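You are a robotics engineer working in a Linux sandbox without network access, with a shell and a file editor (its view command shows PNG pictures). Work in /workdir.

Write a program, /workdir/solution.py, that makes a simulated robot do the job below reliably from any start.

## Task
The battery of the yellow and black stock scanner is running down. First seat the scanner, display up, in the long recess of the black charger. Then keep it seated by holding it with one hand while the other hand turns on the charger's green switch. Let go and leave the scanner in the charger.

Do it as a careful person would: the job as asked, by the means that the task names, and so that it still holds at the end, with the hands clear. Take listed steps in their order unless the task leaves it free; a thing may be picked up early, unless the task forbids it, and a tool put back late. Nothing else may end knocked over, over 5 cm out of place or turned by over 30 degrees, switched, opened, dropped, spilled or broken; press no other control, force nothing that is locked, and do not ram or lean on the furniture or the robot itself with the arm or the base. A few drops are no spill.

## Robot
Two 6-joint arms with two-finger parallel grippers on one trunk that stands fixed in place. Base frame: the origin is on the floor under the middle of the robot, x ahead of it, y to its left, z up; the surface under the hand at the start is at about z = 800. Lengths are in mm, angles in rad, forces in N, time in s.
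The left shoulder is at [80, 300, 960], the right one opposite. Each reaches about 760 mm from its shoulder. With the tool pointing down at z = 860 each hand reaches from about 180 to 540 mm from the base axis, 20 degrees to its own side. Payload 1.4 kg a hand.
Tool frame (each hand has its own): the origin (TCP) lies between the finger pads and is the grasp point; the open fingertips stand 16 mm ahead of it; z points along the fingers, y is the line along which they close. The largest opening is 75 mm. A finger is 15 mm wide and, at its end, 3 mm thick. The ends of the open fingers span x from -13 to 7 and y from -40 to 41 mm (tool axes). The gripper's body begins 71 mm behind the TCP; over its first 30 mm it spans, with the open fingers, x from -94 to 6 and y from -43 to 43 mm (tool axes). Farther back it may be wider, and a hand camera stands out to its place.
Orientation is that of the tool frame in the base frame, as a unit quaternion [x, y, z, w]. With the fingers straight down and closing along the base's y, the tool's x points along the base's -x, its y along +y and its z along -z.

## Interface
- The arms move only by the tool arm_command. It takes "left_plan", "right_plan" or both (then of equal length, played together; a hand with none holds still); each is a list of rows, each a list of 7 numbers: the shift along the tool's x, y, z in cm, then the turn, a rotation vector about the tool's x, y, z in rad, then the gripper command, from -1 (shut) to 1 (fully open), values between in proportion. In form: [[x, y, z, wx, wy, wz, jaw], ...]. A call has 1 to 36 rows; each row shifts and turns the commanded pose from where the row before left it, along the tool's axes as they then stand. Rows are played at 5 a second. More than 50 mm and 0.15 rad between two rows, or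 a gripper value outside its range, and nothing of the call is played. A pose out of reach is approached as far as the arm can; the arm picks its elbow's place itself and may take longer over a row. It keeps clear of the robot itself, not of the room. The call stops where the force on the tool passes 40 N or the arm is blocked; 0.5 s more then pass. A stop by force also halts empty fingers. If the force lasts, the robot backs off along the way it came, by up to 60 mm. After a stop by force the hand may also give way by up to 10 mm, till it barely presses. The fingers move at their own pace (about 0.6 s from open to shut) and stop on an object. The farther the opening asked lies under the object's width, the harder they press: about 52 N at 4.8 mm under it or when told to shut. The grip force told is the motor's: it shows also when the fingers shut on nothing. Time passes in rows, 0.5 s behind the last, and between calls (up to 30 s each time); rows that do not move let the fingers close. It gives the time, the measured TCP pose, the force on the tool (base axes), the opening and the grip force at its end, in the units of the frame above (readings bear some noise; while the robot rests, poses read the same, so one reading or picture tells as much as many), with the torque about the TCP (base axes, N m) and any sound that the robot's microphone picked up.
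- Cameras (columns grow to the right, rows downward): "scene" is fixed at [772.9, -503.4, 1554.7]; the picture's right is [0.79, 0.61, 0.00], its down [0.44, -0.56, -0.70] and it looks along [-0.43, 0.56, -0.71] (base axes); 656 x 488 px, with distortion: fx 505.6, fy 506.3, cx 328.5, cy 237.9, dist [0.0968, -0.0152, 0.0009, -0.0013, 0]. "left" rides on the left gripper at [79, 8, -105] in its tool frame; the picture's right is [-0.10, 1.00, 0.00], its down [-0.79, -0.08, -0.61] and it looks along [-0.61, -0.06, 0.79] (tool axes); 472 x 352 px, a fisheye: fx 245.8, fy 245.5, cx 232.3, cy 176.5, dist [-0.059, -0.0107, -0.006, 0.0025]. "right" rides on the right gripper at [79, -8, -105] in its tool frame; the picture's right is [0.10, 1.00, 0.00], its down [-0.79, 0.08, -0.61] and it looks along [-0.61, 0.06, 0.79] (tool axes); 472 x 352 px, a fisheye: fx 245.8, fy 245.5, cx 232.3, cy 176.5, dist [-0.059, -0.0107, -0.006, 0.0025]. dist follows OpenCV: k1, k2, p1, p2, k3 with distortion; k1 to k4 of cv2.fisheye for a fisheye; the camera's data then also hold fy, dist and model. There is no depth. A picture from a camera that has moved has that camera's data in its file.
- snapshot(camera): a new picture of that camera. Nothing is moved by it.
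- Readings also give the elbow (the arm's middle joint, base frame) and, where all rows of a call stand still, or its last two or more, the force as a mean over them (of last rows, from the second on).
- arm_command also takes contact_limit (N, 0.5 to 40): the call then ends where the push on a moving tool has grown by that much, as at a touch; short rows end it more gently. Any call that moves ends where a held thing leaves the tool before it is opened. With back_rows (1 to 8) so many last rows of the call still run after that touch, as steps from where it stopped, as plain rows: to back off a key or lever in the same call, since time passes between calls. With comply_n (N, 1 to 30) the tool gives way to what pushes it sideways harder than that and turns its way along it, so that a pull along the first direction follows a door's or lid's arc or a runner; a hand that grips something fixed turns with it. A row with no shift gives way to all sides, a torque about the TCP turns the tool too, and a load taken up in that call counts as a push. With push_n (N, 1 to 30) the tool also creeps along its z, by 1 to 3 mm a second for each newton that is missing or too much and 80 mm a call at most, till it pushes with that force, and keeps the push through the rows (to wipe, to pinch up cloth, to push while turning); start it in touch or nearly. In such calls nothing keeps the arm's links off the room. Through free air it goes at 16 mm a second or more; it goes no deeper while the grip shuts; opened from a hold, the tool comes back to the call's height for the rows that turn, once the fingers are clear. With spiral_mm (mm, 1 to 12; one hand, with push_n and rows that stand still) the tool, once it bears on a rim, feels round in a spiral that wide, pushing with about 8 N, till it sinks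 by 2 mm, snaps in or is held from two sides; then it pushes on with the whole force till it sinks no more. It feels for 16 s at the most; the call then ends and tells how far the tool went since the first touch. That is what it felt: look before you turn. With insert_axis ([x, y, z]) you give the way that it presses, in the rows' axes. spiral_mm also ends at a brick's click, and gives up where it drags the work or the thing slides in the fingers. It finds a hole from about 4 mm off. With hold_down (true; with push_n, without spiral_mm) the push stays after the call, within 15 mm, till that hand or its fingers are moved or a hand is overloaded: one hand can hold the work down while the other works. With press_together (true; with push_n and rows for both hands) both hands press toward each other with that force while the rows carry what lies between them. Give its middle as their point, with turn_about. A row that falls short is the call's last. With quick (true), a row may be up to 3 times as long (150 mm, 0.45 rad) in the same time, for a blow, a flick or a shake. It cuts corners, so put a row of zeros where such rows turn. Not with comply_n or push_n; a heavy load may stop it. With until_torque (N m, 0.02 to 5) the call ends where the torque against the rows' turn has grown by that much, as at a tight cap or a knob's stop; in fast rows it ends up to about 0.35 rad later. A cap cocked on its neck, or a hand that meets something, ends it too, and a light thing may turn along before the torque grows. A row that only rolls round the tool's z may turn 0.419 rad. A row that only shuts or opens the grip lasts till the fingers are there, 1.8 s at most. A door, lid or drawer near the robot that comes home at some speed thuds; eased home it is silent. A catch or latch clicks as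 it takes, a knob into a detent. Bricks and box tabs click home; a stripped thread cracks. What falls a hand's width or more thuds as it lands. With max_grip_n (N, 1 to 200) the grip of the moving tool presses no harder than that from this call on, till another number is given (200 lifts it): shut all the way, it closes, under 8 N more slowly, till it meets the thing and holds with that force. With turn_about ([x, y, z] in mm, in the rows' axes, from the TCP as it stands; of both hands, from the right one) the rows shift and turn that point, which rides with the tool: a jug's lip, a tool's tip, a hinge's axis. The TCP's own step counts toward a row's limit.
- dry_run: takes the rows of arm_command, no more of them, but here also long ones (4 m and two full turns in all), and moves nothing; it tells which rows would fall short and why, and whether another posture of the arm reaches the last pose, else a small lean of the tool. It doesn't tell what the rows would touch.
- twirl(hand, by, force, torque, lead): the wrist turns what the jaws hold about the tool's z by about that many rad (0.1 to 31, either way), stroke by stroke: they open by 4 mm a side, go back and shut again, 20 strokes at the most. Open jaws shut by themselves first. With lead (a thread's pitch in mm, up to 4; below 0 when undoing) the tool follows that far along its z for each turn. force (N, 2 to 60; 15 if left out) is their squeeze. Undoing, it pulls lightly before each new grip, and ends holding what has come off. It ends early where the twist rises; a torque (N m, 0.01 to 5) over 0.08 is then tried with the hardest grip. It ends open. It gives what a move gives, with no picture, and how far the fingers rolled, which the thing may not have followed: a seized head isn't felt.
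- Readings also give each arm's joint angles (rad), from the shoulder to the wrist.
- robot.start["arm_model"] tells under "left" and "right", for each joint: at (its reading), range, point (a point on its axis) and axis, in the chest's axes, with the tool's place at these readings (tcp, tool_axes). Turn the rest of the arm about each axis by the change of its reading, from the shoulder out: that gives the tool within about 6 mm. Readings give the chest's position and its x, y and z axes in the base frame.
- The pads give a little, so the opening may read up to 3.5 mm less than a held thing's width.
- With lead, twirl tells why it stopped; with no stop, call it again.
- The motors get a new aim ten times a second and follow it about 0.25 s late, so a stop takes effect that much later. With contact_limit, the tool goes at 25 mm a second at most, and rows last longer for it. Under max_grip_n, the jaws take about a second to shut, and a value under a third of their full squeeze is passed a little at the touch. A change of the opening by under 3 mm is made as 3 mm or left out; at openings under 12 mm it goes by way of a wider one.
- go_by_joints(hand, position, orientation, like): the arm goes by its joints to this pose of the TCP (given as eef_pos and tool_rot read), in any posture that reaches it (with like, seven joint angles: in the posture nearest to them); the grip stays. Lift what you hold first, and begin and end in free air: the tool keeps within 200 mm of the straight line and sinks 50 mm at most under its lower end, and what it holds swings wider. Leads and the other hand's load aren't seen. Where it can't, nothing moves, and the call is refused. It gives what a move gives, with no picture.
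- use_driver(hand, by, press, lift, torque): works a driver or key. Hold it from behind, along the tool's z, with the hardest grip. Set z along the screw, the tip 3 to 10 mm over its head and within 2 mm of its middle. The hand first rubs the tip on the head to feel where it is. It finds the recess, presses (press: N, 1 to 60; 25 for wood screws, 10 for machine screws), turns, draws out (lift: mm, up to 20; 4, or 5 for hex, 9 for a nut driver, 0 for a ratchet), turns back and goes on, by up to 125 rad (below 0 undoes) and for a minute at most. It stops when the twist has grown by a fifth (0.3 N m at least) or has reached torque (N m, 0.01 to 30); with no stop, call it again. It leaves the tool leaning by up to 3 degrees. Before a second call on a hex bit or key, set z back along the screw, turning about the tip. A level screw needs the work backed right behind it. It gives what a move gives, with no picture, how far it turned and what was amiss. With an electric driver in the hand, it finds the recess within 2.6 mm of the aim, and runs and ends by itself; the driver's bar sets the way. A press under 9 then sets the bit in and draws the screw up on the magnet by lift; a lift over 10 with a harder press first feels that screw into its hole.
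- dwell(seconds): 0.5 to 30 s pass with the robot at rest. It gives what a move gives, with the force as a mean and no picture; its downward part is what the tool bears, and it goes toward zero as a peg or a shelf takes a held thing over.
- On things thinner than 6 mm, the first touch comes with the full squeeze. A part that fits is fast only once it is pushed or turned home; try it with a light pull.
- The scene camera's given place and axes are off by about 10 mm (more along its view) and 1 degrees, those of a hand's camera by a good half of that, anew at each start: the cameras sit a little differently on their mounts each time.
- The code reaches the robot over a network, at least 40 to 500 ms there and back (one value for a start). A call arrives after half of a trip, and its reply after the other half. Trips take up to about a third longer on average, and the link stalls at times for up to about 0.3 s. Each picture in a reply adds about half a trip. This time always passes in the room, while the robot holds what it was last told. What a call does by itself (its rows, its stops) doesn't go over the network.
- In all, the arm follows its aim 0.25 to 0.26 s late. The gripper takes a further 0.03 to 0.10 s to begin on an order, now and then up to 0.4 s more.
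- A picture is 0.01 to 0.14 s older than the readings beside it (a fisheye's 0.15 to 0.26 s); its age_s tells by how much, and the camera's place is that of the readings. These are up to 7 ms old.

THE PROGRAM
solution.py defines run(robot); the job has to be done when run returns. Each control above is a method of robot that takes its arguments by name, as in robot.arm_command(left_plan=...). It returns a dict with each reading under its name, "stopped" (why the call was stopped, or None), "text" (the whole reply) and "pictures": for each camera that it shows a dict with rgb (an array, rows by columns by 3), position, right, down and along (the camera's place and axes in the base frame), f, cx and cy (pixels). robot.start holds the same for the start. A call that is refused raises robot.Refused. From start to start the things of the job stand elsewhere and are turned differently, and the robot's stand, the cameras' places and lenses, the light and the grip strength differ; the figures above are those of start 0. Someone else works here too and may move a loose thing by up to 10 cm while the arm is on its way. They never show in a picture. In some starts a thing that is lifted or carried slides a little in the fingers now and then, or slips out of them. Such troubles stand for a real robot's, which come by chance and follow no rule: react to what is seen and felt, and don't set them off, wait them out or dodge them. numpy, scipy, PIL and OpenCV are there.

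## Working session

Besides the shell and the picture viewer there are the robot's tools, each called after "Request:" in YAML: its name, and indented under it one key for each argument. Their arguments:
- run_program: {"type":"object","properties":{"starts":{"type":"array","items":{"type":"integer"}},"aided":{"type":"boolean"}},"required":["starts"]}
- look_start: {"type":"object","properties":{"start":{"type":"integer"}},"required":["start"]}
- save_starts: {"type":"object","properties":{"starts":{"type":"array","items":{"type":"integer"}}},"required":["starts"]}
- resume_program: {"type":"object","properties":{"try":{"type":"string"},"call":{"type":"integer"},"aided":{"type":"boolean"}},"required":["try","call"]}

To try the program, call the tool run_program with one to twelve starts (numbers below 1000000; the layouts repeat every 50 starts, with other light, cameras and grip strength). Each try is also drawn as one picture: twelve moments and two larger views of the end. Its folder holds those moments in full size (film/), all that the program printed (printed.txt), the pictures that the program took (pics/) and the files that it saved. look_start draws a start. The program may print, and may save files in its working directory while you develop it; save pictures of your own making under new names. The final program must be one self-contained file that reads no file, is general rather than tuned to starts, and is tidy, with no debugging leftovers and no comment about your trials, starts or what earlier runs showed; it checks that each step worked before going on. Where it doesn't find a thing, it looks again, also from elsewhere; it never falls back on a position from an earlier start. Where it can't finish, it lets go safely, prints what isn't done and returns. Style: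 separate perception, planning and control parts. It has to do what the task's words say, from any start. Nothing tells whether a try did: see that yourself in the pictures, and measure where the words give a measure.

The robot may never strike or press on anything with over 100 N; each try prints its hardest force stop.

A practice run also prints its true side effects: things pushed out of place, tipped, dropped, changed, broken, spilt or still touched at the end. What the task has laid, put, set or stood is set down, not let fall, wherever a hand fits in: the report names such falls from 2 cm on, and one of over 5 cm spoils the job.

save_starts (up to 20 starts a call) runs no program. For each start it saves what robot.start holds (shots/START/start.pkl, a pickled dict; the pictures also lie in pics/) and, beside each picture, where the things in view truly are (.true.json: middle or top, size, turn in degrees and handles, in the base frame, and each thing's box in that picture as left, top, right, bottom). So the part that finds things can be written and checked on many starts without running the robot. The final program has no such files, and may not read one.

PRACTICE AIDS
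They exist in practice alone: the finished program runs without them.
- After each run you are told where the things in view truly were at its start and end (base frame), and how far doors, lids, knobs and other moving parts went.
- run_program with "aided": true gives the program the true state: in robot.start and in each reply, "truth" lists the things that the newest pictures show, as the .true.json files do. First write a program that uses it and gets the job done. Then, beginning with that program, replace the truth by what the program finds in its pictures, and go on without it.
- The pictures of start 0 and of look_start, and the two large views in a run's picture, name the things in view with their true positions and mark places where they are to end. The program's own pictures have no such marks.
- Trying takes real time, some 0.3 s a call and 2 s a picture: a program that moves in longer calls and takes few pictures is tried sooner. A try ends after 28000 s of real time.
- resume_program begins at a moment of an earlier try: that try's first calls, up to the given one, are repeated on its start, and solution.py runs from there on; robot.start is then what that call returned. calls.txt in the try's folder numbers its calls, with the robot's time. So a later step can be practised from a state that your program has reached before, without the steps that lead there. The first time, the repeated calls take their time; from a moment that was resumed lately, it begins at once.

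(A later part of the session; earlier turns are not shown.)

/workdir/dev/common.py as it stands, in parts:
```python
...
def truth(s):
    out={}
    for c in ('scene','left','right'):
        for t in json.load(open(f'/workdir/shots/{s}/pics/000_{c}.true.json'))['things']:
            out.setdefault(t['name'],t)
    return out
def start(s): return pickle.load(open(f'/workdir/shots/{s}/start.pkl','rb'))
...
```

```bash
cd /workdir; ls -la . dev runs view; cat dev/common.py; cat dev/kin.py; cat dev/probe_base.py
```

```text
.:
total 36
drwxr-xr-x  8 agent agent 4096 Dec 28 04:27 .
drwxr-xr-x 22 root  root  4096 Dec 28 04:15 ..
drwxr-xr-x  2 agent agent 4096 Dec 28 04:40 dev
drwxr-xr-x  2 agent agent 4096 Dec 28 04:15 pics
drwxr-xr-x  4 agent agent 4096 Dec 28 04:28 runs
drwxr-xr-x 52 agent agent 4096 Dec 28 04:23 shots
-rw-r--r--  1 agent agent 3569 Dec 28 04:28 solution.py
drwxr-xr-x  3 agent agent 4096 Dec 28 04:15 start0
drwxr-xr-x  2 agent agent 4096 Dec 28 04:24 view

dev:
total 60
drwxr-xr-x 2 agent agent  4096 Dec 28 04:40 .
drwxr-xr-x 8 agent agent  4096 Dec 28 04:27 ..
-rw-r--r-- 1 agent agent  1862 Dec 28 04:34 cal1.py
-rw-r--r-- 1 agent agent  1467 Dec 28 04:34 cal2.py
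-rw-r--r-- 1 agent agent  2543 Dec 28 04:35 cal3.py
-rw-r--r-- 1 agent agent  2535 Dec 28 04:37 cal4.py
-rw-r--r-- 1 agent agent  1711 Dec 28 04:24 common.py
-rw-r--r-- 1 agent agent  1741 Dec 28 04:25 kin.py
-rw-r--r-- 1 agent agent   954 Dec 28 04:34 par.pkl
-rw-r--r-- 1 agent agent  1840 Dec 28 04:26 probe_base.py
-rw-r--r-- 1 agent agent  1556 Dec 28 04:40 t1.py
-rw-r--r-- 1 agent agent 11850 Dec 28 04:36 track0.py
-rw-r--r-- 1 agent agent  1352 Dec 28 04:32 tri.py

runs:
total 16
drwxr-xr-x 4 agent agent 4096 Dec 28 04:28 .
drwxr-xr-x 8 agent agent 4096 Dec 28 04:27 ..
drwxr-xr-x 4 agent agent 4096 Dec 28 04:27 004_start12
drwxr-xr-x 4 agent agent 4096 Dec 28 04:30 005_start9

view:
total 31220
drwxr-xr-x 2 agent agent    4096 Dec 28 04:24 .
drwxr-xr-x 8 agent agent    4096 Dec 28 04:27 ..
-rw-r--r-- 1 agent agent  920967 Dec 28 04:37 a.png
-rw-r--r-- 1 agent agent 2492612 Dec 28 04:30 b.png
-rw-r--r-- 1 agent agent 1697275 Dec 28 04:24 c.png
-rw-r--r-- 1 agent agent 3997532 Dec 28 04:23 m0.png
-rw-r--r-- 1 agent agent 4069032 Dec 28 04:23 m18.png
-rw-r--r-- 1 agent agent 4034230 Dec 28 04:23 m27.png
-rw-r--r-- 1 agent agent 4058800 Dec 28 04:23 m36.png
-rw-r--r-- 1 agent agent 2411696 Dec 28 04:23 m45.png
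-rw-r--r-- 1 agent agent 4192227 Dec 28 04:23 m9.png
-rw-r--r-- 1 agent agent 4071692 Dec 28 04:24 mrest.png
import json,pickle,glob,numpy as np,cv2
def truth(s):
    out={}
    for c in ('scene','left','right'):
        for t in json.load(open(f'/workdir/shots/{s}/pics/000_{c}.true.json'))['things']:
            out.setdefault(t['name'],t)
    return out
def start(s): return pickle.load(open(f'/workdir/shots/{s}/start.pkl','rb'))
def montage(ims,n,path,scale=1):
    ims=[cv2.resize(i,None,fx=scale,fy=scale,interpolation=cv2.INTER_AREA if scale<1 else cv2.INTER_CUBIC) if scale!=1 else i for i in ims]
    h=max(i.shape[0] for i in ims); w=max(i.shape[1] for i in ims)
    r=(len(ims)+n-1)//n
    M=np.zeros((h*r,w*n,3),np.uint8)
    for k,i in enumerate(ims):
        M[k//n*h:k//n*h+i.shape[0],k%n*w:k%n*w+i.shape[1]]=i
    cv2.imwrite(path,M[:,:,::-1])
def label(im,t):
    im=np.ascontiguousarray(im).copy(); cv2.putText(im,str(t),(4,20),0,0.7,(255,0,255),2); return im
def project(cam,P):
    P=np.atleast_2d(np.asarray(P,float))-np.asarray(cam['position'])
    R=np.array([cam['right'],cam['down'],cam['along']])
    q=P@R.T
    d=np.asarray(cam['dist'])
    if cam['model']=='fisheye':
        r=np.hypot(q[:,0],q[:,1]); th=np.arctan2(r,q[:,2])
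        td=th*(1+d[0]*th**2+d[1]*th**4+d[2]*th**6+d[3]*th**8)
        x=q[:,0]/np.maximum(r,1e-9)*td;y=q[:,1]/np.maximum(r,1e-9)*td
    else:
        a=q[:,0]/q[:,2];b=q[:,1]/q[:,2];r2=a*a+b*b
        k=1+d[0]*r2+d[1]*r2**2+d[4]*r2**3
        x=a*k+2*d[2]*a*b+d[3]*(r2+2*a*a);y=b*k+d[2]*(r2+2*b*b)+2*d[3]*a*b
    return np.stack([cam['f']*x+cam['cx'],cam['fy']*y+cam['cy']],1)
def crop(cam,P,r,z):
    u=project(cam,P)[0]
    M=np.array([[z,0,-z*(u[0]-r)],[0,z,-z*(u[1]-r)]])
    return cv2.warpAffine(cam['rgb'],M,(int(2*r*z),int(2*r*z)),flags=cv2.INTER_CUBIC)
import numpy as np
from scipy.spatial.transform import Rotation as Rot
from scipy.optimize import least_squares
from common import start
class Arm:
    def __init__(s,S,side):
        m=S['arm_model'][side]; k=[0,1,3,4,5,6]
        s.at=np.array(m['at'])[k]; s.rng=np.array(m['range'])[k]
        s.pt=np.array(m['point'])[k]+np.array(S['chest position']); s.ax=np.array(m['axis'])[k]
        s.ax/=np.linalg.norm(s.ax,axis=1)[:,None]
        s.tcp=np.array(m['tcp'])+np.array(S['chest position']); s.R=Rot.from_matrix(np.array(m['tool_axes']).T).as_matrix()
    def fk(s,q):
        R=np.eye(3);t=np.zeros(3);pts=[]
        for i in range(6):
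            pts.append(R@s.pt[i]+t)
            Ri=Rot.from_rotvec(s.ax[i]*(q[i]-s.at[i])).as_matrix()
            t=t+R@(s.pt[i]-Ri@s.pt[i]);R=R@Ri
        return R@s.tcp+t,R@s.R,np.array(pts)
    def ik(s,p,R,q0=None):
        def f(q):
            a,b,_=s.fk(q); return np.r_[a-p,200*Rot.from_matrix(b@R.T).as_rotvec()]
        q0=np.clip(s.at if q0 is None else q0,s.rng[:,0]+1e-3,s.rng[:,1]-1e-3)
        r=least_squares(f,q0,bounds=(s.rng[:,0],s.rng[:,1]))
        return r.x,np.linalg.norm(r.fun)
def tool(head,tilt):
    # head: azimuth of tool -x when upright
    return Rot.from_euler('z',head,degrees=True).as_matrix()@Rot.from_euler('y',-tilt,degrees=True).as_matrix()@np.diag([-1.,1,-1])
if __name__=='__main__':
    S=start(0);A=Arm(S,'left')
    for c in [(688,-50),(638,-100),(688,0),(638,-50),(688,50),(638,0),(638,50)]:
        for g in (35,50,65):
            row=[]
            for t in (30,35,40,45,50,55,60):
                q,e=A.ik(np.array([c[0]-g,c[1],848.]),tool(0,t))
                row.append(f'{t}:{q[2]:.2f}' if e<1 else f'{t}:e{e:.0f}')
            print(c,g,row)
import pickle, time
import numpy as np
from scipy.spatial.transform import Rotation as Rot
def tool(head,tilt):
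    return Rot.from_euler('z',head,degrees=True).as_matrix()@Rot.from_euler('y',-tilt,degrees=True).as_matrix()@np.diag([-1.,1,-1])
class P:
    def __init__(s,robot):
        s.r=robot; s.last=dict(robot.start); s.log=[robot.start]; s.jaw={'left':1,'right':1}
    def pose(s,h): return np.array(s.last[h+'_eef_pos']),Rot.from_quat(s.last[h+'_tool_rot']).as_matrix()
    def rows(s,h,p1,R1,step=30,ang=0.12,hold=0):
        p0,R0=s.pose(h); w=Rot.from_matrix(R0.T@R1).as_rotvec(); d=np.array(p1)-p0
        n=int(max(1,np.ceil(np.linalg.norm(d)/step),np.ceil(np.linalg.norm(w)/ang)))
        return [list((R0@Rot.from_rotvec(w*i/n).as_matrix()).T@d/n/10)+list(w/n)+[s.jaw[h]] for i in range(n)]+[[0]*6+[s.jaw[h]]]*hold
    def call(s,name,**k):
        t=time.time(); r=getattr(s.r,name)(**k)
        s.last.update(r); s.log.append(r); s.r_=r
        print('CALL',len(s.log)-1,name,'stopped',r.get('stopped'),'pics',list(r.get('pictures',{}) or {}),'t',r.get('t'),'real',round(time.time()-t,1))
        return r
    def go(s,h,p,R,step=30,hold=0,**k):
        r=s.call('arm_command',**{h+'_plan':[[float(a) for a in x] for x in s.rows(h,p,R,step,hold=hold)]},**k)
        a,b=s.pose(h); print('   ',h,'err',np.round(a-p,1),np.round(np.degrees(Rot.from_matrix(b@R.T).as_rotvec()),1),'F',r[h+'_ft_force'],'q',r[h+'_joint angles'])
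        return r
    def grip(s,h,j,n=1,**k):
        s.jaw[h]=j; r=s.call('arm_command',**{h+'_plan':[[0]*6+[j]]*n},**k); print('   open',r[h+'_opening'],r[h+'_grasp_force'],r[h+'_eef_pos']); return r
    def save(s): pickle.dump(s.log,open('log.pkl','wb'))
    def true(s,name):
        for r in s.log[::-1]:
            for t in r.get('truth') or []:
                if t['name']==name: return t
```

```bash
cd /workdir; cat dev/track0.py; cat solution.py
```

```text
"""dev tracker with shape parameters, for measuring the things"""
import itertools, numpy as np, cv2
from scipy.spatial import ConvexHull
from scipy.spatial.transform import Rotation as Rot
from scipy.ndimage import map_coordinates
def pose(R,p):
    T=np.eye(4);T[:3,:3]=R;T[:3,3]=p;return T
def place(x,y,z,yaw): return pose(Rot.from_euler('z',yaw,degrees=True).as_matrix(),[x,y,z])
def apply(T,P): return np.asarray(P,float)@T[:3,:3].T+T[:3,3]
def nudge(T,v): return pose(Rot.from_rotvec(v[3:]).as_matrix()@T[:3,:3],T[:3,3]+v[:3])
def gap(T,T0): return np.r_[T[:3,3]-T0[:3,3],Rot.from_matrix(T[:3,:3]@T0[:3,:3].T).as_rotvec()]
def unit(v): return v/np.maximum(np.linalg.norm(v,axis=-1,keepdims=True),1e-9)
OCT=unit(np.array([v for v in itertools.product(range(4),repeat=3) if sum(v)==3],float))
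def box(x,y,z,r=0):
    lo,hi=np.array([x,y,z],float).T
    out=[]
    for s in itertools.product((-1,1),repeat=3):
        s=np.array(s);c=np.where(s>0,hi-r,lo+r)
        out.append(c+r*OCT*s if r else c[None])
    return np.vstack(out)
def disc(x,y,z,r):
    a=np.arange(16)*np.pi/8
    return np.array([[x+r*np.cos(t),y+r*np.sin(t),h] for h in z for t in a])
class Part:
    def __init__(s,V,ch=None,solid=True,facing=None,name=''):
        s.V=V;s.ch=ch;s.facing=facing;s.solid=solid;s.name=name;s._pl=None
    @property
    def planes(s):
        if s._pl is None: s._pl=np.unique(ConvexHull(s.V).equations.round(4),axis=0)
        return s._pl
class Thing:
    def __init__(s,build,T,sig,T0=None): s.build=build;s.T=T;s.T0=T.copy() if T0 is None else T0;s.sig=np.array(sig,float)
class View:
    def __init__(s,pic,sig):
        s.pic=pic;s.T=pose(Rot.from_matrix(np.array([pic['right'],pic['down'],pic['along']]).T).as_matrix(),pic['position']);s.T0=s.T.copy();s.sig=np.array(sig,float)
        im=cv2.GaussianBlur(pic['rgb'].astype(np.float32),(0,0),0.7);r,g,b=cv2.split(im)
        s.ch={'dark':-(r+g+b)/3,'yellow':(r+g)/2-b,'red':r-(g+b)/2,'green':g-(r+b)/2}
        s.ch['light']=-s.ch['dark'];s.ch['wall']=s.ch['dark']*3
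        s.valid=np.ones(r.shape,np.uint8)
        if pic['model']=='fisheye':
            yy,xx=np.mgrid[:r.shape[0],:r.shape[1]];s.valid=(np.hypot(xx-pic['cx'],yy-pic['cy'])<228).astype(np.uint8)
        s.extra=[]
    def project(s,P):
        q=(P-s.T[:3,3])@s.T[:3,:3];c=s.pic;d=c['dist']
        if c['model']=='fisheye':
            r=np.maximum(np.hypot(q[:,0],q[:,1]),1e-9);th=np.minimum(np.arctan2(r,q[:,2]),1.4)
            k=th*(1+d[0]*th**2+d[1]*th**4+d[2]*th**6+d[3]*th**8)/r;x=q[:,0]*k;y=q[:,1]*k
        else:
            a=q[:,0]/q[:,2];b=q[:,1]/q[:,2];r2=a*a+b*b;k=1+d[0]*r2+d[1]*r2**2+d[4]*r2**3
            x=a*k+2*d[2]*a*b+d[3]*(r2+2*a*a);y=b*k+d[2]*(r2+2*b*b)+2*d[3]*a*b
        return np.stack([c['f']*x+c['cx'],c['fy']*y+c['cy']],1)
def hidden(P,eye,pl):
    d=eye-P;L=np.linalg.norm(d,axis=1,keepdims=True);d=d/L
    a=P@pl[:,:3].T+pl[:,3]+0.3;b=d@pl[:,:3].T
    t=-a/np.where(np.abs(b)<1e-9,1e-9,b)
    lo=np.where(b<0,t,0).max(1).clip(0);hi=np.minimum(np.where(b>=0,t,1e9).min(1),L[:,0])
    return hi>lo
def contour(view,part,T,px=4):
    eye=apply(np.linalg.inv(T),view.T[:3,3]);V=part.V;c=V.mean(0)
    if part.facing is not None and unit(eye-c)@part.facing<0.15: return None
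    d=unit(V-eye);w=unit(d.mean(0));u=unit(np.cross(w,[0.3,0.5,0.8]));v=np.cross(w,u)
    if (d@w).min()<0.05: return None
    i=cv2.convexHull((np.stack([d@u,d@v],1)/(d@w)[:,None]*1000).astype(np.float32),returnPoints=False)[:,0]
    j=np.roll(i,-1);arc=np.linalg.norm(d[j]-d[i],axis=1)*view.pic['f'];cum=np.r_[0,np.cumsum(arc)]
    s=np.arange(px/2,cum[-1],px);k=np.searchsorted(cum,s)-1;f=((s-cum[k])/arc[k])[:,None]
    a,b=i[k],j[k];P=V[a]*(1-f)+V[b]*f;t=unit(V[b]-V[a]);n=unit(np.cross(t,P-eye));n*=np.sign((n*(P-c)).sum(1))[:,None]
    return P,t,n,a,b,f
def samples(view,things,parts):
    out=[]
    for ti,th in enumerate(things):
        for pi,part in enumerate(parts[ti]):
            if part.ch is None: continue
            c=contour(view,part,th.T)
            if c is None or not len(c[0]): continue
            P,t,n,a,b,f=c;X=apply(th.T,P);u=view.project(X);h,w=view.valid.shape
            ok=(u[:,0]>3)&(u[:,1]>3)&(u[:,0]<w-4)&(u[:,1]<h-4);ok[ok]=view.valid[u[ok,1].astype(int),u[ok,0].astype(int)]>0
            for T2,ps in [(t2.T,p2) for t2,p2 in zip(things,parts)]+view.extra:
                I=np.linalg.inv(T2);Q=apply(I,X);e=apply(I,view.T[:3,3])
                for o in ps:
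                    if o.solid and o is not part and ok.any(): ok[ok]=~hidden(Q[ok],e,o.planes)
            if not ok.any(): continue
            X=X[ok];u=u[ok];t=t[ok]@th.T[:3,:3].T;n=n[ok]@th.T[:3,:3].T
            tt=unit(view.project(X+0.1*t)-u);nn=tt[:,::-1]*[1,-1];g=((view.project(X+0.1*n)-u)*nn).sum(1)/0.1;nn*=np.sign(g)[:,None]
            out.append(dict(ti=ti,pi=pi,ch=part.ch,X=X,u=u,n=n,nn=nn,tt=tt,g=np.abs(g),a=a[ok],b=b[ok],f=f[ok]))
    return out
def search(view,s,L):
    o=np.arange(-L-1,L+1.01,0.5);U=s['u'][:,None]+o[None,:,None]*s['nn'][:,None]
    pr=sum(map_coordinates(view.ch[s['ch']],(U+k*s['tt'][:,None]).transpose(2,0,1)[::-1],order=1,mode='nearest') for k in(-1,0,1))/3
    d=pr[:,:-2]-pr[:,2:];o=o[1:-1]
    pk=(d[:,1:-1]>=d[:,:-2])&(d[:,1:-1]>d[:,2:]);sc=np.where(pk,np.sqrt(d[:,1:-1].clip(0))*np.exp(-0.5*(o[1:-1]/L)**2),0)
    k=sc.argmax(1)+1;r=np.arange(len(k));A,B,C=d[r,k-1],d[r,k],d[r,k+1]
    off=o[k]+0.25*((A-C)/np.minimum(A-2*B+C,-1e-6)).clip(-1,1)
    return off,np.where(sc.max(1)>0,((B-3)/10).clip(0,1),0)
def coarse(view,things,parts,rng=7,roll=4):
    S=samples(view,things,parts)
    if not S: return
    G={k:(cv2.Sobel(cv2.GaussianBlur(view.ch[k],(0,0),1.5),-1,1,0)/8,cv2.Sobel(cv2.GaussianBlur(view.ch[k],(0,0),1.5),-1,0,1)/8) for k in {s['ch'] for s in S}}
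    X=np.vstack([s['X'] for s in S]);u=view.project(X);T=view.T.copy();w=unit(X.mean(0)-T[:3,3]);a=unit(np.cross(w,[0.3,0.5,0.8]));b=np.cross(w,a);J=[]
    for ax in(a,b,w):
        view.T=nudge(T,np.r_[0,0,0,ax*0.01]);J.append((view.project(X)-u)*100)
    st=2/view.pic['f'];g=np.arange(-np.radians(rng),np.radians(rng),st);H=np.array(list(itertools.product(g,g,np.radians(np.arange(-roll,roll+.1,2)))))
    sc=0;k=0;J=np.array(J)
    for s in S:
        m=len(s['X']);U=(s['u']+np.einsum('hk,knd->hnd',H,J[:,k:k+m])).round().astype(int);k+=m;gx,gy=G[s['ch']]
        x=U[...,0].clip(0,gx.shape[1]-1);y=U[...,1].clip(0,gx.shape[0]-1)
        sc=sc+np.tanh(-(gx[y,x]*s['nn'][:,0]+gy[y,x]*s['nn'][:,1])/10).clip(0).sum(1)
    h=H[sc.argmax()];view.T=nudge(T,np.r_[0,0,0,h[0]*a+h[1]*b+h[2]*w])
def fit(groups,par,free=(),psig=3,sched=(10,7,5,4,3,3,2,2),verbose=False):
    """groups: list of (views, things); par dict of shape parameters"""
    p0=dict(par)
    for L in sched:
        cache={}
        def B(b,k=None):
            if (b,k) not in cache: cache[b,k]=b(par if k is None else {**par,k:par[k]+0.05})
            return cache[b,k]
        nf=len(free);HS=np.eye(nf)/psig**2;gS=np.array([(p0[k]-par[k])/psig**2 for k in free]);back=[];stats=[]
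        for views,things in groups:
            ents=list(things)+list(views);n=6*len(ents);H=np.zeros((n+nf,n+nf));g=np.zeros(n+nf);parts=[B(t.build) for t in things]
            for i,e in enumerate(ents):
                H[6*i:6*i+6,6*i:6*i+6]+=np.diag(e.sig**-2.);g[6*i:6*i+6]-=gap(e.T,e.T0)/e.sig**2
            for vi,v in enumerate(views):
                v.S=samples(v,things,parts)
                for s in v.S:
                    off,w=search(v,s,L);s['off']=off;s['w']=w;w=w/(1+(off/(0.25*L))**2)**2*2;th=things[s['ti']]
                    J=np.zeros((len(off),n+nf));k=6*s['ti'];J[:,k:k+6]=np.c_[s['n'],np.cross(s['X']-th.T[:3,3],s['n'])]
                    k=6*(len(things)+vi);J[:,k:k+6]=-np.c_[s['n'],np.cross(s['X']-v.T[:3,3],s['n'])]
                    for j,key in enumerate(free):
                        dV=(B(th.build,key)[s['pi']].V-parts[s['ti']][s['pi']].V)/0.05
                        if dV.any(): J[:,n+j]=(((dV[s['a']]*(1-s['f'])+dV[s['b']]*s['f'])@th.T[:3,:3].T)*s['n']).sum(1)
                    J*=s['g'][:,None];H+=J.T@(J*w[:,None]);g+=J.T@(w*off);stats.append(off[s['w']>0.5])
            A=np.linalg.inv(H[:n,:n]);HS=HS+H[n:,n:]-H[n:,:n]@A@H[:n,n:];gS=gS+g[n:]-H[n:,:n]@A@g[:n];back.append((ents,A,H[:n,n:],g[:n]))
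        dp=np.linalg.solve(HS,gS) if nf else np.zeros(0)
        for ents,A,C,g in back:
            d=A@(g-C@dp)
            for i,e in enumerate(ents): e.T=nudge(e.T,d[6*i:6*i+6])
        for k,x in zip(free,dp): par[k]+=x
        if verbose: print(L,np.median(np.abs(np.concatenate(stats))).round(3))
    return np.sqrt(np.diag(np.linalg.inv(HS))) if nf else None
def draw(v,z=3,pad=12,size=None):
    U=np.vstack([s['u'] for s in v.S]);lo=U.min(0)-pad;hi=U.max(0)+pad
    if size: z=size/(hi-lo).max()
    im=cv2.warpAffine(v.pic['rgb'],np.array([[z,0,-z*lo[0]],[0,z,-z*lo[1]]]),tuple(((hi-lo)*z).astype(int)),flags=cv2.INTER_CUBIC)
    for s in v.S:
        for u,o,w in zip(s['u'],s['off'],s['w']):
            cv2.circle(im,tuple(((u-lo)*z).round().astype(int)),1,(0,255,255) if w>0.3 and abs(o)<1 else (255,0,255),-1)
    return im
PAR=dict(hx0=10,hx1=82.5,hw=30,hz=36,hr=7,gx0=-82.5,gw=17,gz0=0,gz1=30,gr=5,bx=-15,br=8,bz=41,dx0=40,dx1=68,dw=27,dz=38,rr=12,rz=33,
 cx0=-115,cx1=115,cy0=-67,cy1=67,cz0=0,cz=25,cr=6,rim=35,ox=93,oy=39,ix=87,iy=33,lx=4,ly=5,ll=30,lr=2.5,lpx=-53,lpy=-55)
def scanner(p):
    return [Part(box((p['hx0'],p['hx1']),(-p['hw'],p['hw']),(0,p['hz']),p['hr']),'yellow'),
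      Part(box((p['gx0'],p['hx0']+6),(-p['gw'],p['gw']),(p['gz0'],p['gz1']),p['gr']),'dark'),
      Part(disc(p['bx'],0,(p['rz'],p['bz']),p['br']),'red'),
      Part(box((p['dx0'],p['dx1']),(-p['dw'],p['dw']),(p['hz']-.5,p['dz'])),'dark'),
      Part(disc(p['bx'],0,(p['gz1'],p['rz']),p['rr']),'light')]
def lever(p,ang=-28):
    return apply(pose(Rot.from_euler('y',ang,degrees=True).as_matrix(),[p['lpx'],p['lpy'],25]),box((-p['lx'],p['lx']),(-p['ly'],p['ly']),(0,p['ll']),p['lr']))
def charger(p):
    z=(p['cz'],p['rim']);ox,oy,ix,iy=p['ox'],p['oy'],p['ix'],p['iy']
    P=[Part(box((p['cx0'],p['cx1']),(p['cy0'],p['cy1']),(p['cz0'],p['cz']),p['cr']),'dark'),Part(lever(p),'green')]
    for s in(-1,1):
        P+=[Part(box((-ox,ox),sorted((s*iy,s*oy)),z)),Part(box(sorted((s*ix,s*ox)),(-oy,oy),z))]
        for x,y,o in((ox,oy,1),(ix,iy,-1)):
            P+=[Part(box((-x,x),(s*y,s*y),z),'wall',False,np.array([0,s*o,0])),Part(box((s*x,s*x),(-y,y),z),'wall',False,np.array([s*o,0,0]))]
    return P
def handblock(opening):
    P=[Part(box((-94,8),(-50,50),(-170,-60)))]
    for s in(-1,1):
        a=opening/2
        P.append(Part(np.array([[x,s*(a+y),z] for x,y,z in[(11,-4,20),(11,7,20),(-15,-4,20),(-15,7,20),(11,27,-45),(11,27,-66),(11,-4,-66),(-70,-4,-60),(-70,27,-60)]])))
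    return P
def coarse6(view,things,parts,sig,pivot=None,N=2500):
    rng=np.random.default_rng(0);sig=np.array(sig,float);mean=np.zeros(6);cov=np.diag(sig**2)
    S=samples(view,things,parts);c=view.T[:3,3].copy();T=view.T.copy()
    X=np.vstack([s['X'] for s in S]);u=view.project(X);J=[]
    for k in range(6):
        e=np.eye(6)[k]*(0.5 if k<3 else 0.005);view.T=nudge(T,e);J.append((view.project(X)-u)/e[k])
    J=np.array(J)
    for blur in(6,4,3,2):
        G={}
        for k in {s['ch'] for s in S}:
            b=cv2.GaussianBlur(view.ch[k],(0,0),blur);G[k]=(cv2.Sobel(b,-1,1,0)/8*blur,cv2.Sobel(b,-1,0,1)/8*blur)
        H=rng.multivariate_normal(mean,cov,N);sc=-0.5*((H/sig)**2).sum(1);k=0
        for s in S:
            m=len(s['X']);U=(s['u']+np.einsum('hk,knd->hnd',H,J[:,k:k+m])).round().astype(int);k+=m;gx,gy=G[s['ch']]
            x=U[...,0].clip(0,gx.shape[1]-1);y=U[...,1].clip(0,gx.shape[0]-1)
            sc=sc+np.tanh(-(gx[y,x]*s['nn'][:,0]+gy[y,x]*s['nn'][:,1])/25).sum(1)
        E=H[np.argsort(-sc)[:40]];mean=E.mean(0);cov=np.cov(E.T)*1.5
    view.T=nudge(T,E[:5].mean(0))
import pickle, time
import numpy as np
from scipy.spatial.transform import Rotation as Rot
def tool(head,tilt):
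    return Rot.from_euler('z',head,degrees=True).as_matrix()@Rot.from_euler('y',-tilt,degrees=True).as_matrix()@np.diag([-1.,1,-1])
class P:
    def __init__(s,robot):
        s.r=robot; s.last=dict(robot.start); s.log=[robot.start]; s.jaw={'left':1,'right':1}
    def pose(s,h): return np.array(s.last[h+'_eef_pos']),Rot.from_quat(s.last[h+'_tool_rot']).as_matrix()
    def rows(s,h,p1,R1,step=30,ang=0.12,hold=0):
        p0,R0=s.pose(h); w=Rot.from_matrix(R0.T@R1).as_rotvec(); d=np.array(p1)-p0
        n=int(max(1,np.ceil(np.linalg.norm(d)/step),np.ceil(np.linalg.norm(w)/ang)))
        return [list((R0@Rot.from_rotvec(w*i/n).as_matrix()).T@d/n/10)+list(w/n)+[s.jaw[h]] for i in range(n)]+[[0]*6+[s.jaw[h]]]*hold
    def call(s,name,**k):
        t=time.time(); r=getattr(s.r,name)(**k)
        s.last.update(r); s.log.append(r); s.r_=r
        print('CALL',len(s.log)-1,name,'stopped',r.get('stopped'),'pics',list(r.get('pictures',{}) or {}),'t',r.get('t'),'real',round(time.time()-t,1))
        return r
    def go(s,h,p,R,step=30,hold=0,**k):
        r=s.call('arm_command',**{h+'_plan':[[float(a) for a in x] for x in s.rows(h,p,R,step,hold=hold)]},**k)
        a,b=s.pose(h); print('   ',h,'err',np.round(a-p,1),np.round(np.degrees(Rot.from_matrix(b@R.T).as_rotvec()),1),'F',r[h+'_ft_force'],'q',r[h+'_joint angles'])
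        return r
    def grip(s,h,j,n=1,**k):
        s.jaw[h]=j; r=s.call('arm_command',**{h+'_plan':[[0]*6+[j]]*n},**k); print('   open',r[h+'_opening'],r[h+'_grasp_force'],r[h+'_eef_pos']); return r
    def save(s): pickle.dump(s.log,open('log.pkl','wb'))
    def true(s,name):
        for r in s.log[::-1]:
            for t in r.get('truth') or []:
                if t['name']==name: return t
def run(robot):
    p=P(robot)
    def snap(*c):
        for k in c: p.call('snapshot',camera=k)
    def tiny(h,v,n):
        a0=p.pose(h)[0]; out=[]
        for i in range(n):
            R=p.pose(h)[1]
            r=robot.arm_command(**{h+'_plan':[[float(x) for x in R.T@np.array(v)/10]+[0,0,0,p.jaw[h]]]}); p.last.update(r)
            out.append(np.round(p.pose(h)[0]-a0,1).tolist())
        print('tiny',v,out)
    try:
        a,R=p.pose('left')
        p.go('left',a+[-20,-40,90],tool(0,0)); snap('left')
        p.go('left',[360,200,960],tool(60,30)); snap('left')
        p.go('left',[380,120,930],tool(0,0)); snap('left')
        p.go('left',[385,105,880],tool(-80,0)); snap('left')
        p.go('left',[385,105,880],tool(-80,35)); snap('left')
        p.go('left',[385,105,900],tool(-20,0)); snap('left')
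        p.go('left',[385,105,880],tool(10,20)); snap('left')
        p.go('left',[385,105,880],tool(50,10)); snap('left')
        p.go('left',[560,30,980],tool(-10,20)); snap('left')
        p.go('left',[600,0,930],tool(-10,40)); snap('left')
        p.go('left',[575,0,890],tool(0,50)); snap('left')
        tiny('left',[0,1,0],8); tiny('left',[0,-1,0],10); tiny('left',[1,0,0],8); tiny('left',[-1,0,0],10); tiny('left',[0,0,1],10); tiny('left',[0,0,-1],10)
        p.go('right',[520,-190,940],tool(50,15)); snap('right')
        p.go('right',[580,-130,900],tool(70,30)); snap('right','left')
        p.grip('left',-0.1); snap('right','left')
        p.go('right',[520,-130,880],tool(45,30)); snap('right','left')
        p.go('right',[520,-130,900],tool(80,45)); snap('right','left')
        p.grip('right',-1); snap('right','left')
        p.grip('left',-1); snap('right','left','scene')
    finally: p.save()
```

View /workdir/start0/pics/000_scene.png

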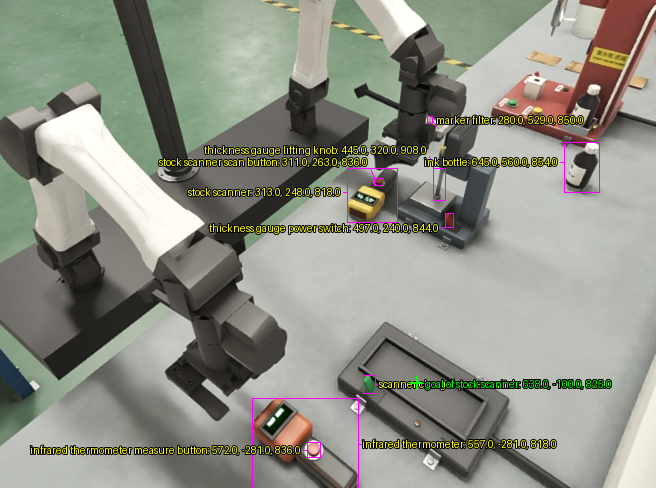

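View /workdir/start0/pics/000_left.png

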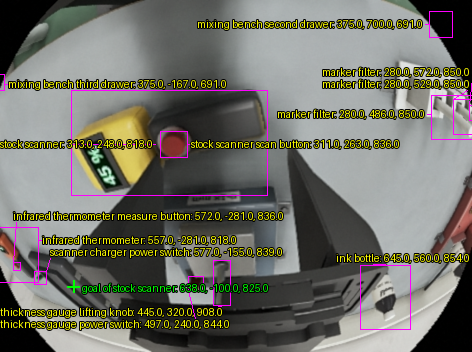

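```bash
cd /workdir/dev; cat cal4.py; cat t1.py; python -c "
from common import *
import pprint
S=start(0)
pprint.pprint(S['arm_model'])
pprint.pprint(truth(0))
print(S.keys())
print(pickle.load(open('par.pkl','rb')))
"
```

```text
from common import *
from track0 import *
import functools
D=np.radians
P=dict(xt=7,zt=16,t0=2.4,xb0=-6,xn=7,zn=-10,tn=7,xb1=-21,xs=7,zs=-51,ts=22.5,xb2=-60,yi=3,zb=-63,tb=22.5,cz0=-64,cz1=-68,cy0=-35,cx=7,rx=3,ry0=-36,ry=41,rz0=-71,rz1=-78,y0=0,y1=0)
def build(op,m):
    def f(p):
        out=[]
        for s in(-1,1):
            def V(v): return np.array([[x,m*s*(op/2+y),z] for x,y,z in v],float)
            neck=[(p['xn'],p['y1'],p['zn']),(p['xn'],p['tn'],p['zn']),(p['xb1'],p['y1'],p['zn']),(p['xb1'],p['tn'],p['zn'])]
            out.append(Part(V([(x,y,p['zt']) for x in(p['xt'],p['xb0']) for y in(p['y0'],p['t0'])]+[(x,y,z-0) for x,y,z in neck]),'dark'))
            out.append(Part(V(neck+[(p['xs'],p['ts'],p['zs']),(p['xs'],p['tb'],p['zb']),(p['xs'],p['yi'],p['zb']),(p['xb2'],p['yi'],p['zs']),(p['xb2'],p['ts'],p['zs']),(p['xb2'],p['yi'],p['zb']),(p['xb2'],p['tb'],p['zb'])]),'dark'))
            if s>0: out.append(Part(V(box((-20,p['cx']),(p['cy0'],p['tb']),(p['cz1'],p['cz0']))),'dark'))
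        out.append(Part(box((-8,p['rx']),(p['ry0'],p['ry']),(p['rz1'],p['rz0']))*[1,m,1],'dark'))
        out.append(Part(box((-90,0),(-36,36),(-90,-73))))
        return out
    return f
B=functools.lru_cache(None)(build)
def toolview(pic,r,h):
    v=View(pic,[4,4,4]+[D(.5)]*3);m=1 if h=='left' else -1
    R=np.array([[-.0985*m,.995,0],[-.788,-.078*m,-.611],[-.609,-.060*m,.791]]).T
    v.T=pose(Rot.from_matrix(R).as_matrix(),[79.3,8*m,-104.4]);v.T0=v.T.copy();return v,m
G=[]
for s in range(0,50):
    S=start(s)
    for h in('left','right'):
        v,m=toolview(S['pictures'][h],S,h);G.append(([v],[Thing(B(75,m),np.eye(4),[1e-3]*3+[1e-6]*3)]))
L=pickle.load(open('../runs/005_start9/log.pkl','rb'));X=[]
for i,h,op in((27,'left',75),(30,'left',34),(42,'left',0),(35,'right',75),(38,'right',0)):
    v,m=toolview(L[i]['pictures'][h],None,h);X.append(([v],[Thing(B(op,m),np.eye(4),[1e-3]*3+[1e-6]*3)]))
for vs,th in G+X: coarse6(vs[0],th,[t.build(P) for t in th],[5,5,5,.01,.01,.01])
free=[k for k in P if k not in('zt','xt','xn','xs','y0','y1','cx')]
fit(G+X,P,sched=(10,7));sd=fit(G+X,P,free,psig=3,sched=(7,7,5,5,5,4,4,4,3,3,3,2,2,2),verbose=False)
print({k:(round(float(P[k]),1),round(float(x),2)) for k,x in zip(free,sd)})
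g=np.array([gap(v[0].T,v[0].T0) for v,_ in G]);g[:,3:]*=57.3
for k in(0,1): print(g[k::2].mean(0).round(2),g[k::2].std(0).round(2),abs(g[k::2]).max(0).round(1))
for v,_ in X: g=gap(v[0].T,v[0].T0);g[3:]*=57.3;print(g.round(2))
montage([draw(v[0],size=620) for v,_ in X+G[:1]],3,'../view/a.png')
from common import *
from kin import *
from scipy.optimize import least_squares
def back(cam,u,z): return least_squares(lambda p:project(cam,[*p,z])[0]-u,[200.,0]).x.round()
c=start(9)['pictures']['scene'];print([back(c,u,z) for u,z in(((291,149),900),((291,149),919),((408,128),919),((293,178),860),((262,168),800))])
c=start(7)['pictures']['scene'];print([back(c,u,z) for u,z in(((160,127),900),((160,127),919),((100,310),919),((171,245),800))])
def tri(obs): return least_squares(lambda p:np.concatenate([project(start(s)['pictures']['scene'],p)[0]-u for s,u in obs]),[200.,0,900]).x.round()
print('chest right front top',tri([(9,(291,149)),(10,(378,126)),(12,(296,86)),(2,(403,123)),(13,(216,74))]),'left',tri([(0,(367,115)),(3,(290,163)),(5,(321,102)),(7,(160,127)),(8,(296,101))]))
L=pickle.load(open('../runs/005_start9/log.pkl','rb'))
for h in('left','right'):
    A=Arm(L[0],h)
    for r in L[1::6]:
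        if h+'_eef_pos' in r:
            p,R,_=A.fk(np.array(r[h+'_joint angles'])[[0,1,3,4,5,6]]);print(h,(p-r[h+'_eef_pos']).round(1),np.degrees((Rot.from_matrix(R)*Rot.from_quat(r[h+'_tool_rot']).inv()).magnitude()).round(2),end=' | ')
print()
A=Arm(L[0],'right')
for hd,t,ro in((50,50,90),(45,50,90),(40,50,80),(50,50,70),(55,50,70),(45,45,70)):
    R=tool(hd,t)@Rot.from_euler('z',ro,degrees=True).as_matrix()
    print(hd,t,ro,'x',R[:,0].round(2))
    for c in((688,50),(638,50),(688,-50),(638,-100)):
        print('   ',c,[ (lambda q,e:(q[2:].round(2).tolist(),round(e)))(*A.ik(np.array([c[0]-53+dx,c[1]-60,856.]),R)) for dx in(-45,10)])
{'left': {'at': [0.00017, 0.13893, 0.0, 2.0642, 0.93375, 1.56364, -0.00384],
          'axis': [[0.0, 0.0, -1.0],
                   [0.0003, 1.0, 0.0],
                   [0.0, 0.0, 0.0],
                   [0.0003, 1.0, 0.0],
                   [0.0003, 1.0, 0.0],
                   [1.0, -0.0003, 0.0048],
                   [-0.0048, 0.0071, 1.0]],
          'point': [[60.0, 300.0, -40.9],
                    [80.0, 300.0, 0.0],
                    [80.0, 300.0, 0.0],
                    [116.6, 300.0, 261.5],
                    [349.7, 299.9, 165.1],
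                    [389.5, 299.9, 91.3],
                    [350.2, 299.7, 55.8]],
          'range': [[-2.58309, 3.01942],
                    [-1.53589, 2.05949],
                    [0.0, 0.0],
                    [0.03491, 3.05433],
                    [-1.53589, 1.53589],
                    [0.03491, 3.10669],
                    [-2.05949, 2.05949]],
          'slides': [False, False, False, False, False, False, False],
          'tcp': [306.8, 298.9, -75.4],
          'tool_axes': [[-1.0, 0.0041, -0.0048],
                        [0.0041, 1.0, -0.0071],
                        [0.0048, -0.0071, -1.0]]},
 'right': {'at': [0.00524, 0.46827, 0.0, 1.62926, 1.04667, 1.57656, -0.00506],
           'axis': [[0.0, 0.0, 1.0],
                    [-0.0052, 1.0, 0.0],
                    [0.0, 0.0, 0.0],
                    [-0.0052, 1.0, 0.0],
                    [-0.0052, 1.0, 0.0],
                    [-1.0, -0.0052, 0.0026],
                    [-0.0026, -0.0059, -1.0]],
           'point': [[60.0, -300.0, -40.9],
                     [80.0, -299.9, 0.0],
                     [80.0, -299.9, 0.0],
                     [199.1, -299.3, 235.6],
                     [441.1, -298.0, 164.3],
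                     [480.4, -297.8, 90.2],
                     [440.8, -298.2, 55.0]],
           'range': [[-2.58309, 3.01942],
                     [-1.53589, 2.05949],
                     [0.0, 0.0],
                     [0.03491, 3.05433],
                     [-1.53589, 1.53589],
                     [0.03491, 3.10669],
                     [-2.05949, 2.05949]],
           'slides': [False, False, False, False, False, False, False],
           'tcp': [396.5, -299.5, -75.9],
           'tool_axes': [[-0.9999, -0.0102, 0.0026],
                         [-0.0102, 0.9999, -0.0058],
                         [-0.0026, -0.0059, -1.0]]}}
{'infrared thermometer': {'box': [252, 398, 358, 489],
                          'centre': [557.0, -281.0, 818.0],
                          'foot_top_z': [800.0, 836.0],
                          'name': 'infrared thermometer',
                          'size': [60.0, 165.0, 36.0],
                          'tilt': 0,
                          'yaw': 90.0},
 'infrared thermometer measure button': {'axis': [0.0, 0.0, -1.0],
                                         'box': [307, 442, 320, 457],
                                         'centre': [572.0, -281.0, 836.0],
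                                         'handles': [[572.0, -281.0, 841.0]],
                                         'moves': 'slides',
                                         'name': 'infrared thermometer measure '
                                                 'button',
                                         'now': -0.0,
                                         'shut_open': [0.0, 4.0]},
 'ink bottle': {'box': [564, 142, 599, 192],
                'centre': [645.0, 560.0, 854.0],
                'foot_top_z': [800.0, 908.0],
                'name': 'ink bottle',
                'size': [46.0, 46.0, 108.0],
                'tilt': 0,
                'yaw': -99.0},
 'marker filter': {'centre': [280.0, 486.0, 850.0],
                   'foot_top_z': [808.0, 893.0],
                   'name': 'marker filter',
                   'size': [10.0, 10.0, 85.0],
                   'tilt': 0,
                   'yaw': 90.0},
 'mixing bench second drawer': {'axis': [-1.0, 0.0, 0.0],
                                'centre': [375.0, 700.0, 691.0],
                                'handles': [[173.0, 700.0, 710.0]],
                                'moves': 'slides',
                                'name': 'mixing bench second drawer',
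                                'now': 0.0,
                                'shut_open': [0.0, 330.0]},
 'mixing bench third drawer': {'axis': [-1.0, 0.0, 0.0],
                               'centre': [375.0, -167.0, 691.0],
                               'handles': [[173.0, -167.0, 710.0]],
                               'moves': 'slides',
                               'name': 'mixing bench third drawer',
                               'now': 0.0,
                               'shut_open': [0.0, 330.0]},
 'scanner charger power switch': {'axis': [0.0, 1.0, 0.0],
                                  'box': [363, 375, 375, 393],
                                  'centre': [577.0, -155.0, 839.0],
                                  'handles': [[574.0, -155.0, 846.0]],
                                  'moves': 'turns',
                                  'name': 'scanner charger power switch',
                                  'now': -0.0,
                                  'pivot': [585.0, -155.0, 825.0],
                                  'shut_open': [0.0, 56.0]},
 'scanner cradle': {'name': 'scanner cradle',
                    'size': [66.0, 174.0],
                    'top': [638.0, -100.0, 825.0],
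                    'yaw': -90.0},
 'stock scanner': {'box': [347, 168, 397, 222],
                   'centre': [313.0, 248.0, 818.0],
                   'foot_top_z': [800.0, 836.0],
                   'name': 'stock scanner',
                   'size': [60.0, 165.0, 36.0],
                   'tilt': 0,
                   'yaw': -172.0},
 'stock scanner scan button': {'axis': [0.0, 0.0, -1.0],
                               'box': [374, 178, 383, 185],
                               'centre': [311.0, 263.0, 836.0],
                               'handles': [[311.0, 263.0, 841.0]],
                               'moves': 'slides',
                               'name': 'stock scanner scan button',
                               'now': -0.0,
                               'shut_open': [0.0, 4.0]},
 'thickness gauge lifting knob': {'axis': [0.0, 0.0, 1.0],
                                  'box': [433, 168, 445, 200],
                                  'centre': [445.0, 320.0, 908.0],
                                  'handles': [[445.0, 345.0, 915.0]],
                                  'moves': 'slides',
                                  'name': 'thickness gauge lifting knob',
                                  'now': -0.0,
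                                  'shut_open': [0.0, 18.0]},
 'thickness gauge power switch': {'axis': [0.0, 1.0, 0.0],
                                  'box': [445, 213, 453, 227],
                                  'centre': [497.0, 240.0, 844.0],
                                  'handles': [[494.0, 240.0, 851.0]],
                                  'moves': 'turns',
                                  'name': 'thickness gauge power switch',
                                  'now': -0.0,
                                  'pivot': [505.0, 240.0, 830.0],
                                  'shut_open': [0.0, 56.0]}}
dict_keys(['stopped', 'text', 't', 'left_eef_pos', 'left_tool_rot', 'left_ft_force', 'left_ft_torque', 'left_opening', 'left_grasp_force', 'left_joint angles', 'left_elbow', 'right_eef_pos', 'right_tool_rot', 'right_ft_force', 'right_ft_torque', 'right_opening', 'right_grasp_force', 'right_joint angles', 'right_elbow', 'chest position', 'chest axes', 'pictures', 'arm_model'])
{'hx0': np.float64(7.914173766670839), 'hx1': np.float64(81.7505208666371), 'hw': np.float64(29.61624737113079), 'hz': np.float64(36.2576800963157), 'hr': np.float64(9.018812339348388), 'gx0': np.float64(-82.20863607738262), 'gw': np.float64(17.263916329804946), 'gz0': np.float64(-0.7097873862011287), 'gz1': np.float64(31.257571700385196), 'gr': np.float64(9.001255072015093), 'bx': np.float64(-14.567996159487295), 'br': np.float64(8.60799473272173), 'bz': np.float64(40.12659409933043), 'dx0': np.float64(37.692111599146195), 'dx1': np.float64(67.16495832113866), 'dw': np.float64(27.689425150227628), 'dz': np.float64(37.67912504975134), 'rr': np.float64(12.265961974032074), 'rz': np.float64(36.110157743695005), 'cx0': np.float64(-112.3438891000382), 'cx1': np.float64(116.17795686509456), 'cy0':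 np.float64(-69.23532926118645), 'cy1': np.float64(69.48198694900985), 'cz0': np.float64(-0.38827022197168753), 'cz': 25, 'cr': np.float64(5.617578164205664), 'rim': np.float64(36.14857754814327), 'ox': np.float64(93.09177910448985), 'oy': np.float64(38.96156797319731), 'ix': 87, 'iy': 33, 'lx': np.float64(4.528327793269834), 'ly': np.float64(7.629455323879832), 'll': np.float64(30.595197604373233), 'lr': np.float64(5.605245501424085), 'lpx': np.float64(-53.19385426698534), 'lpy': np.float64(-54.797041298619654)}
```

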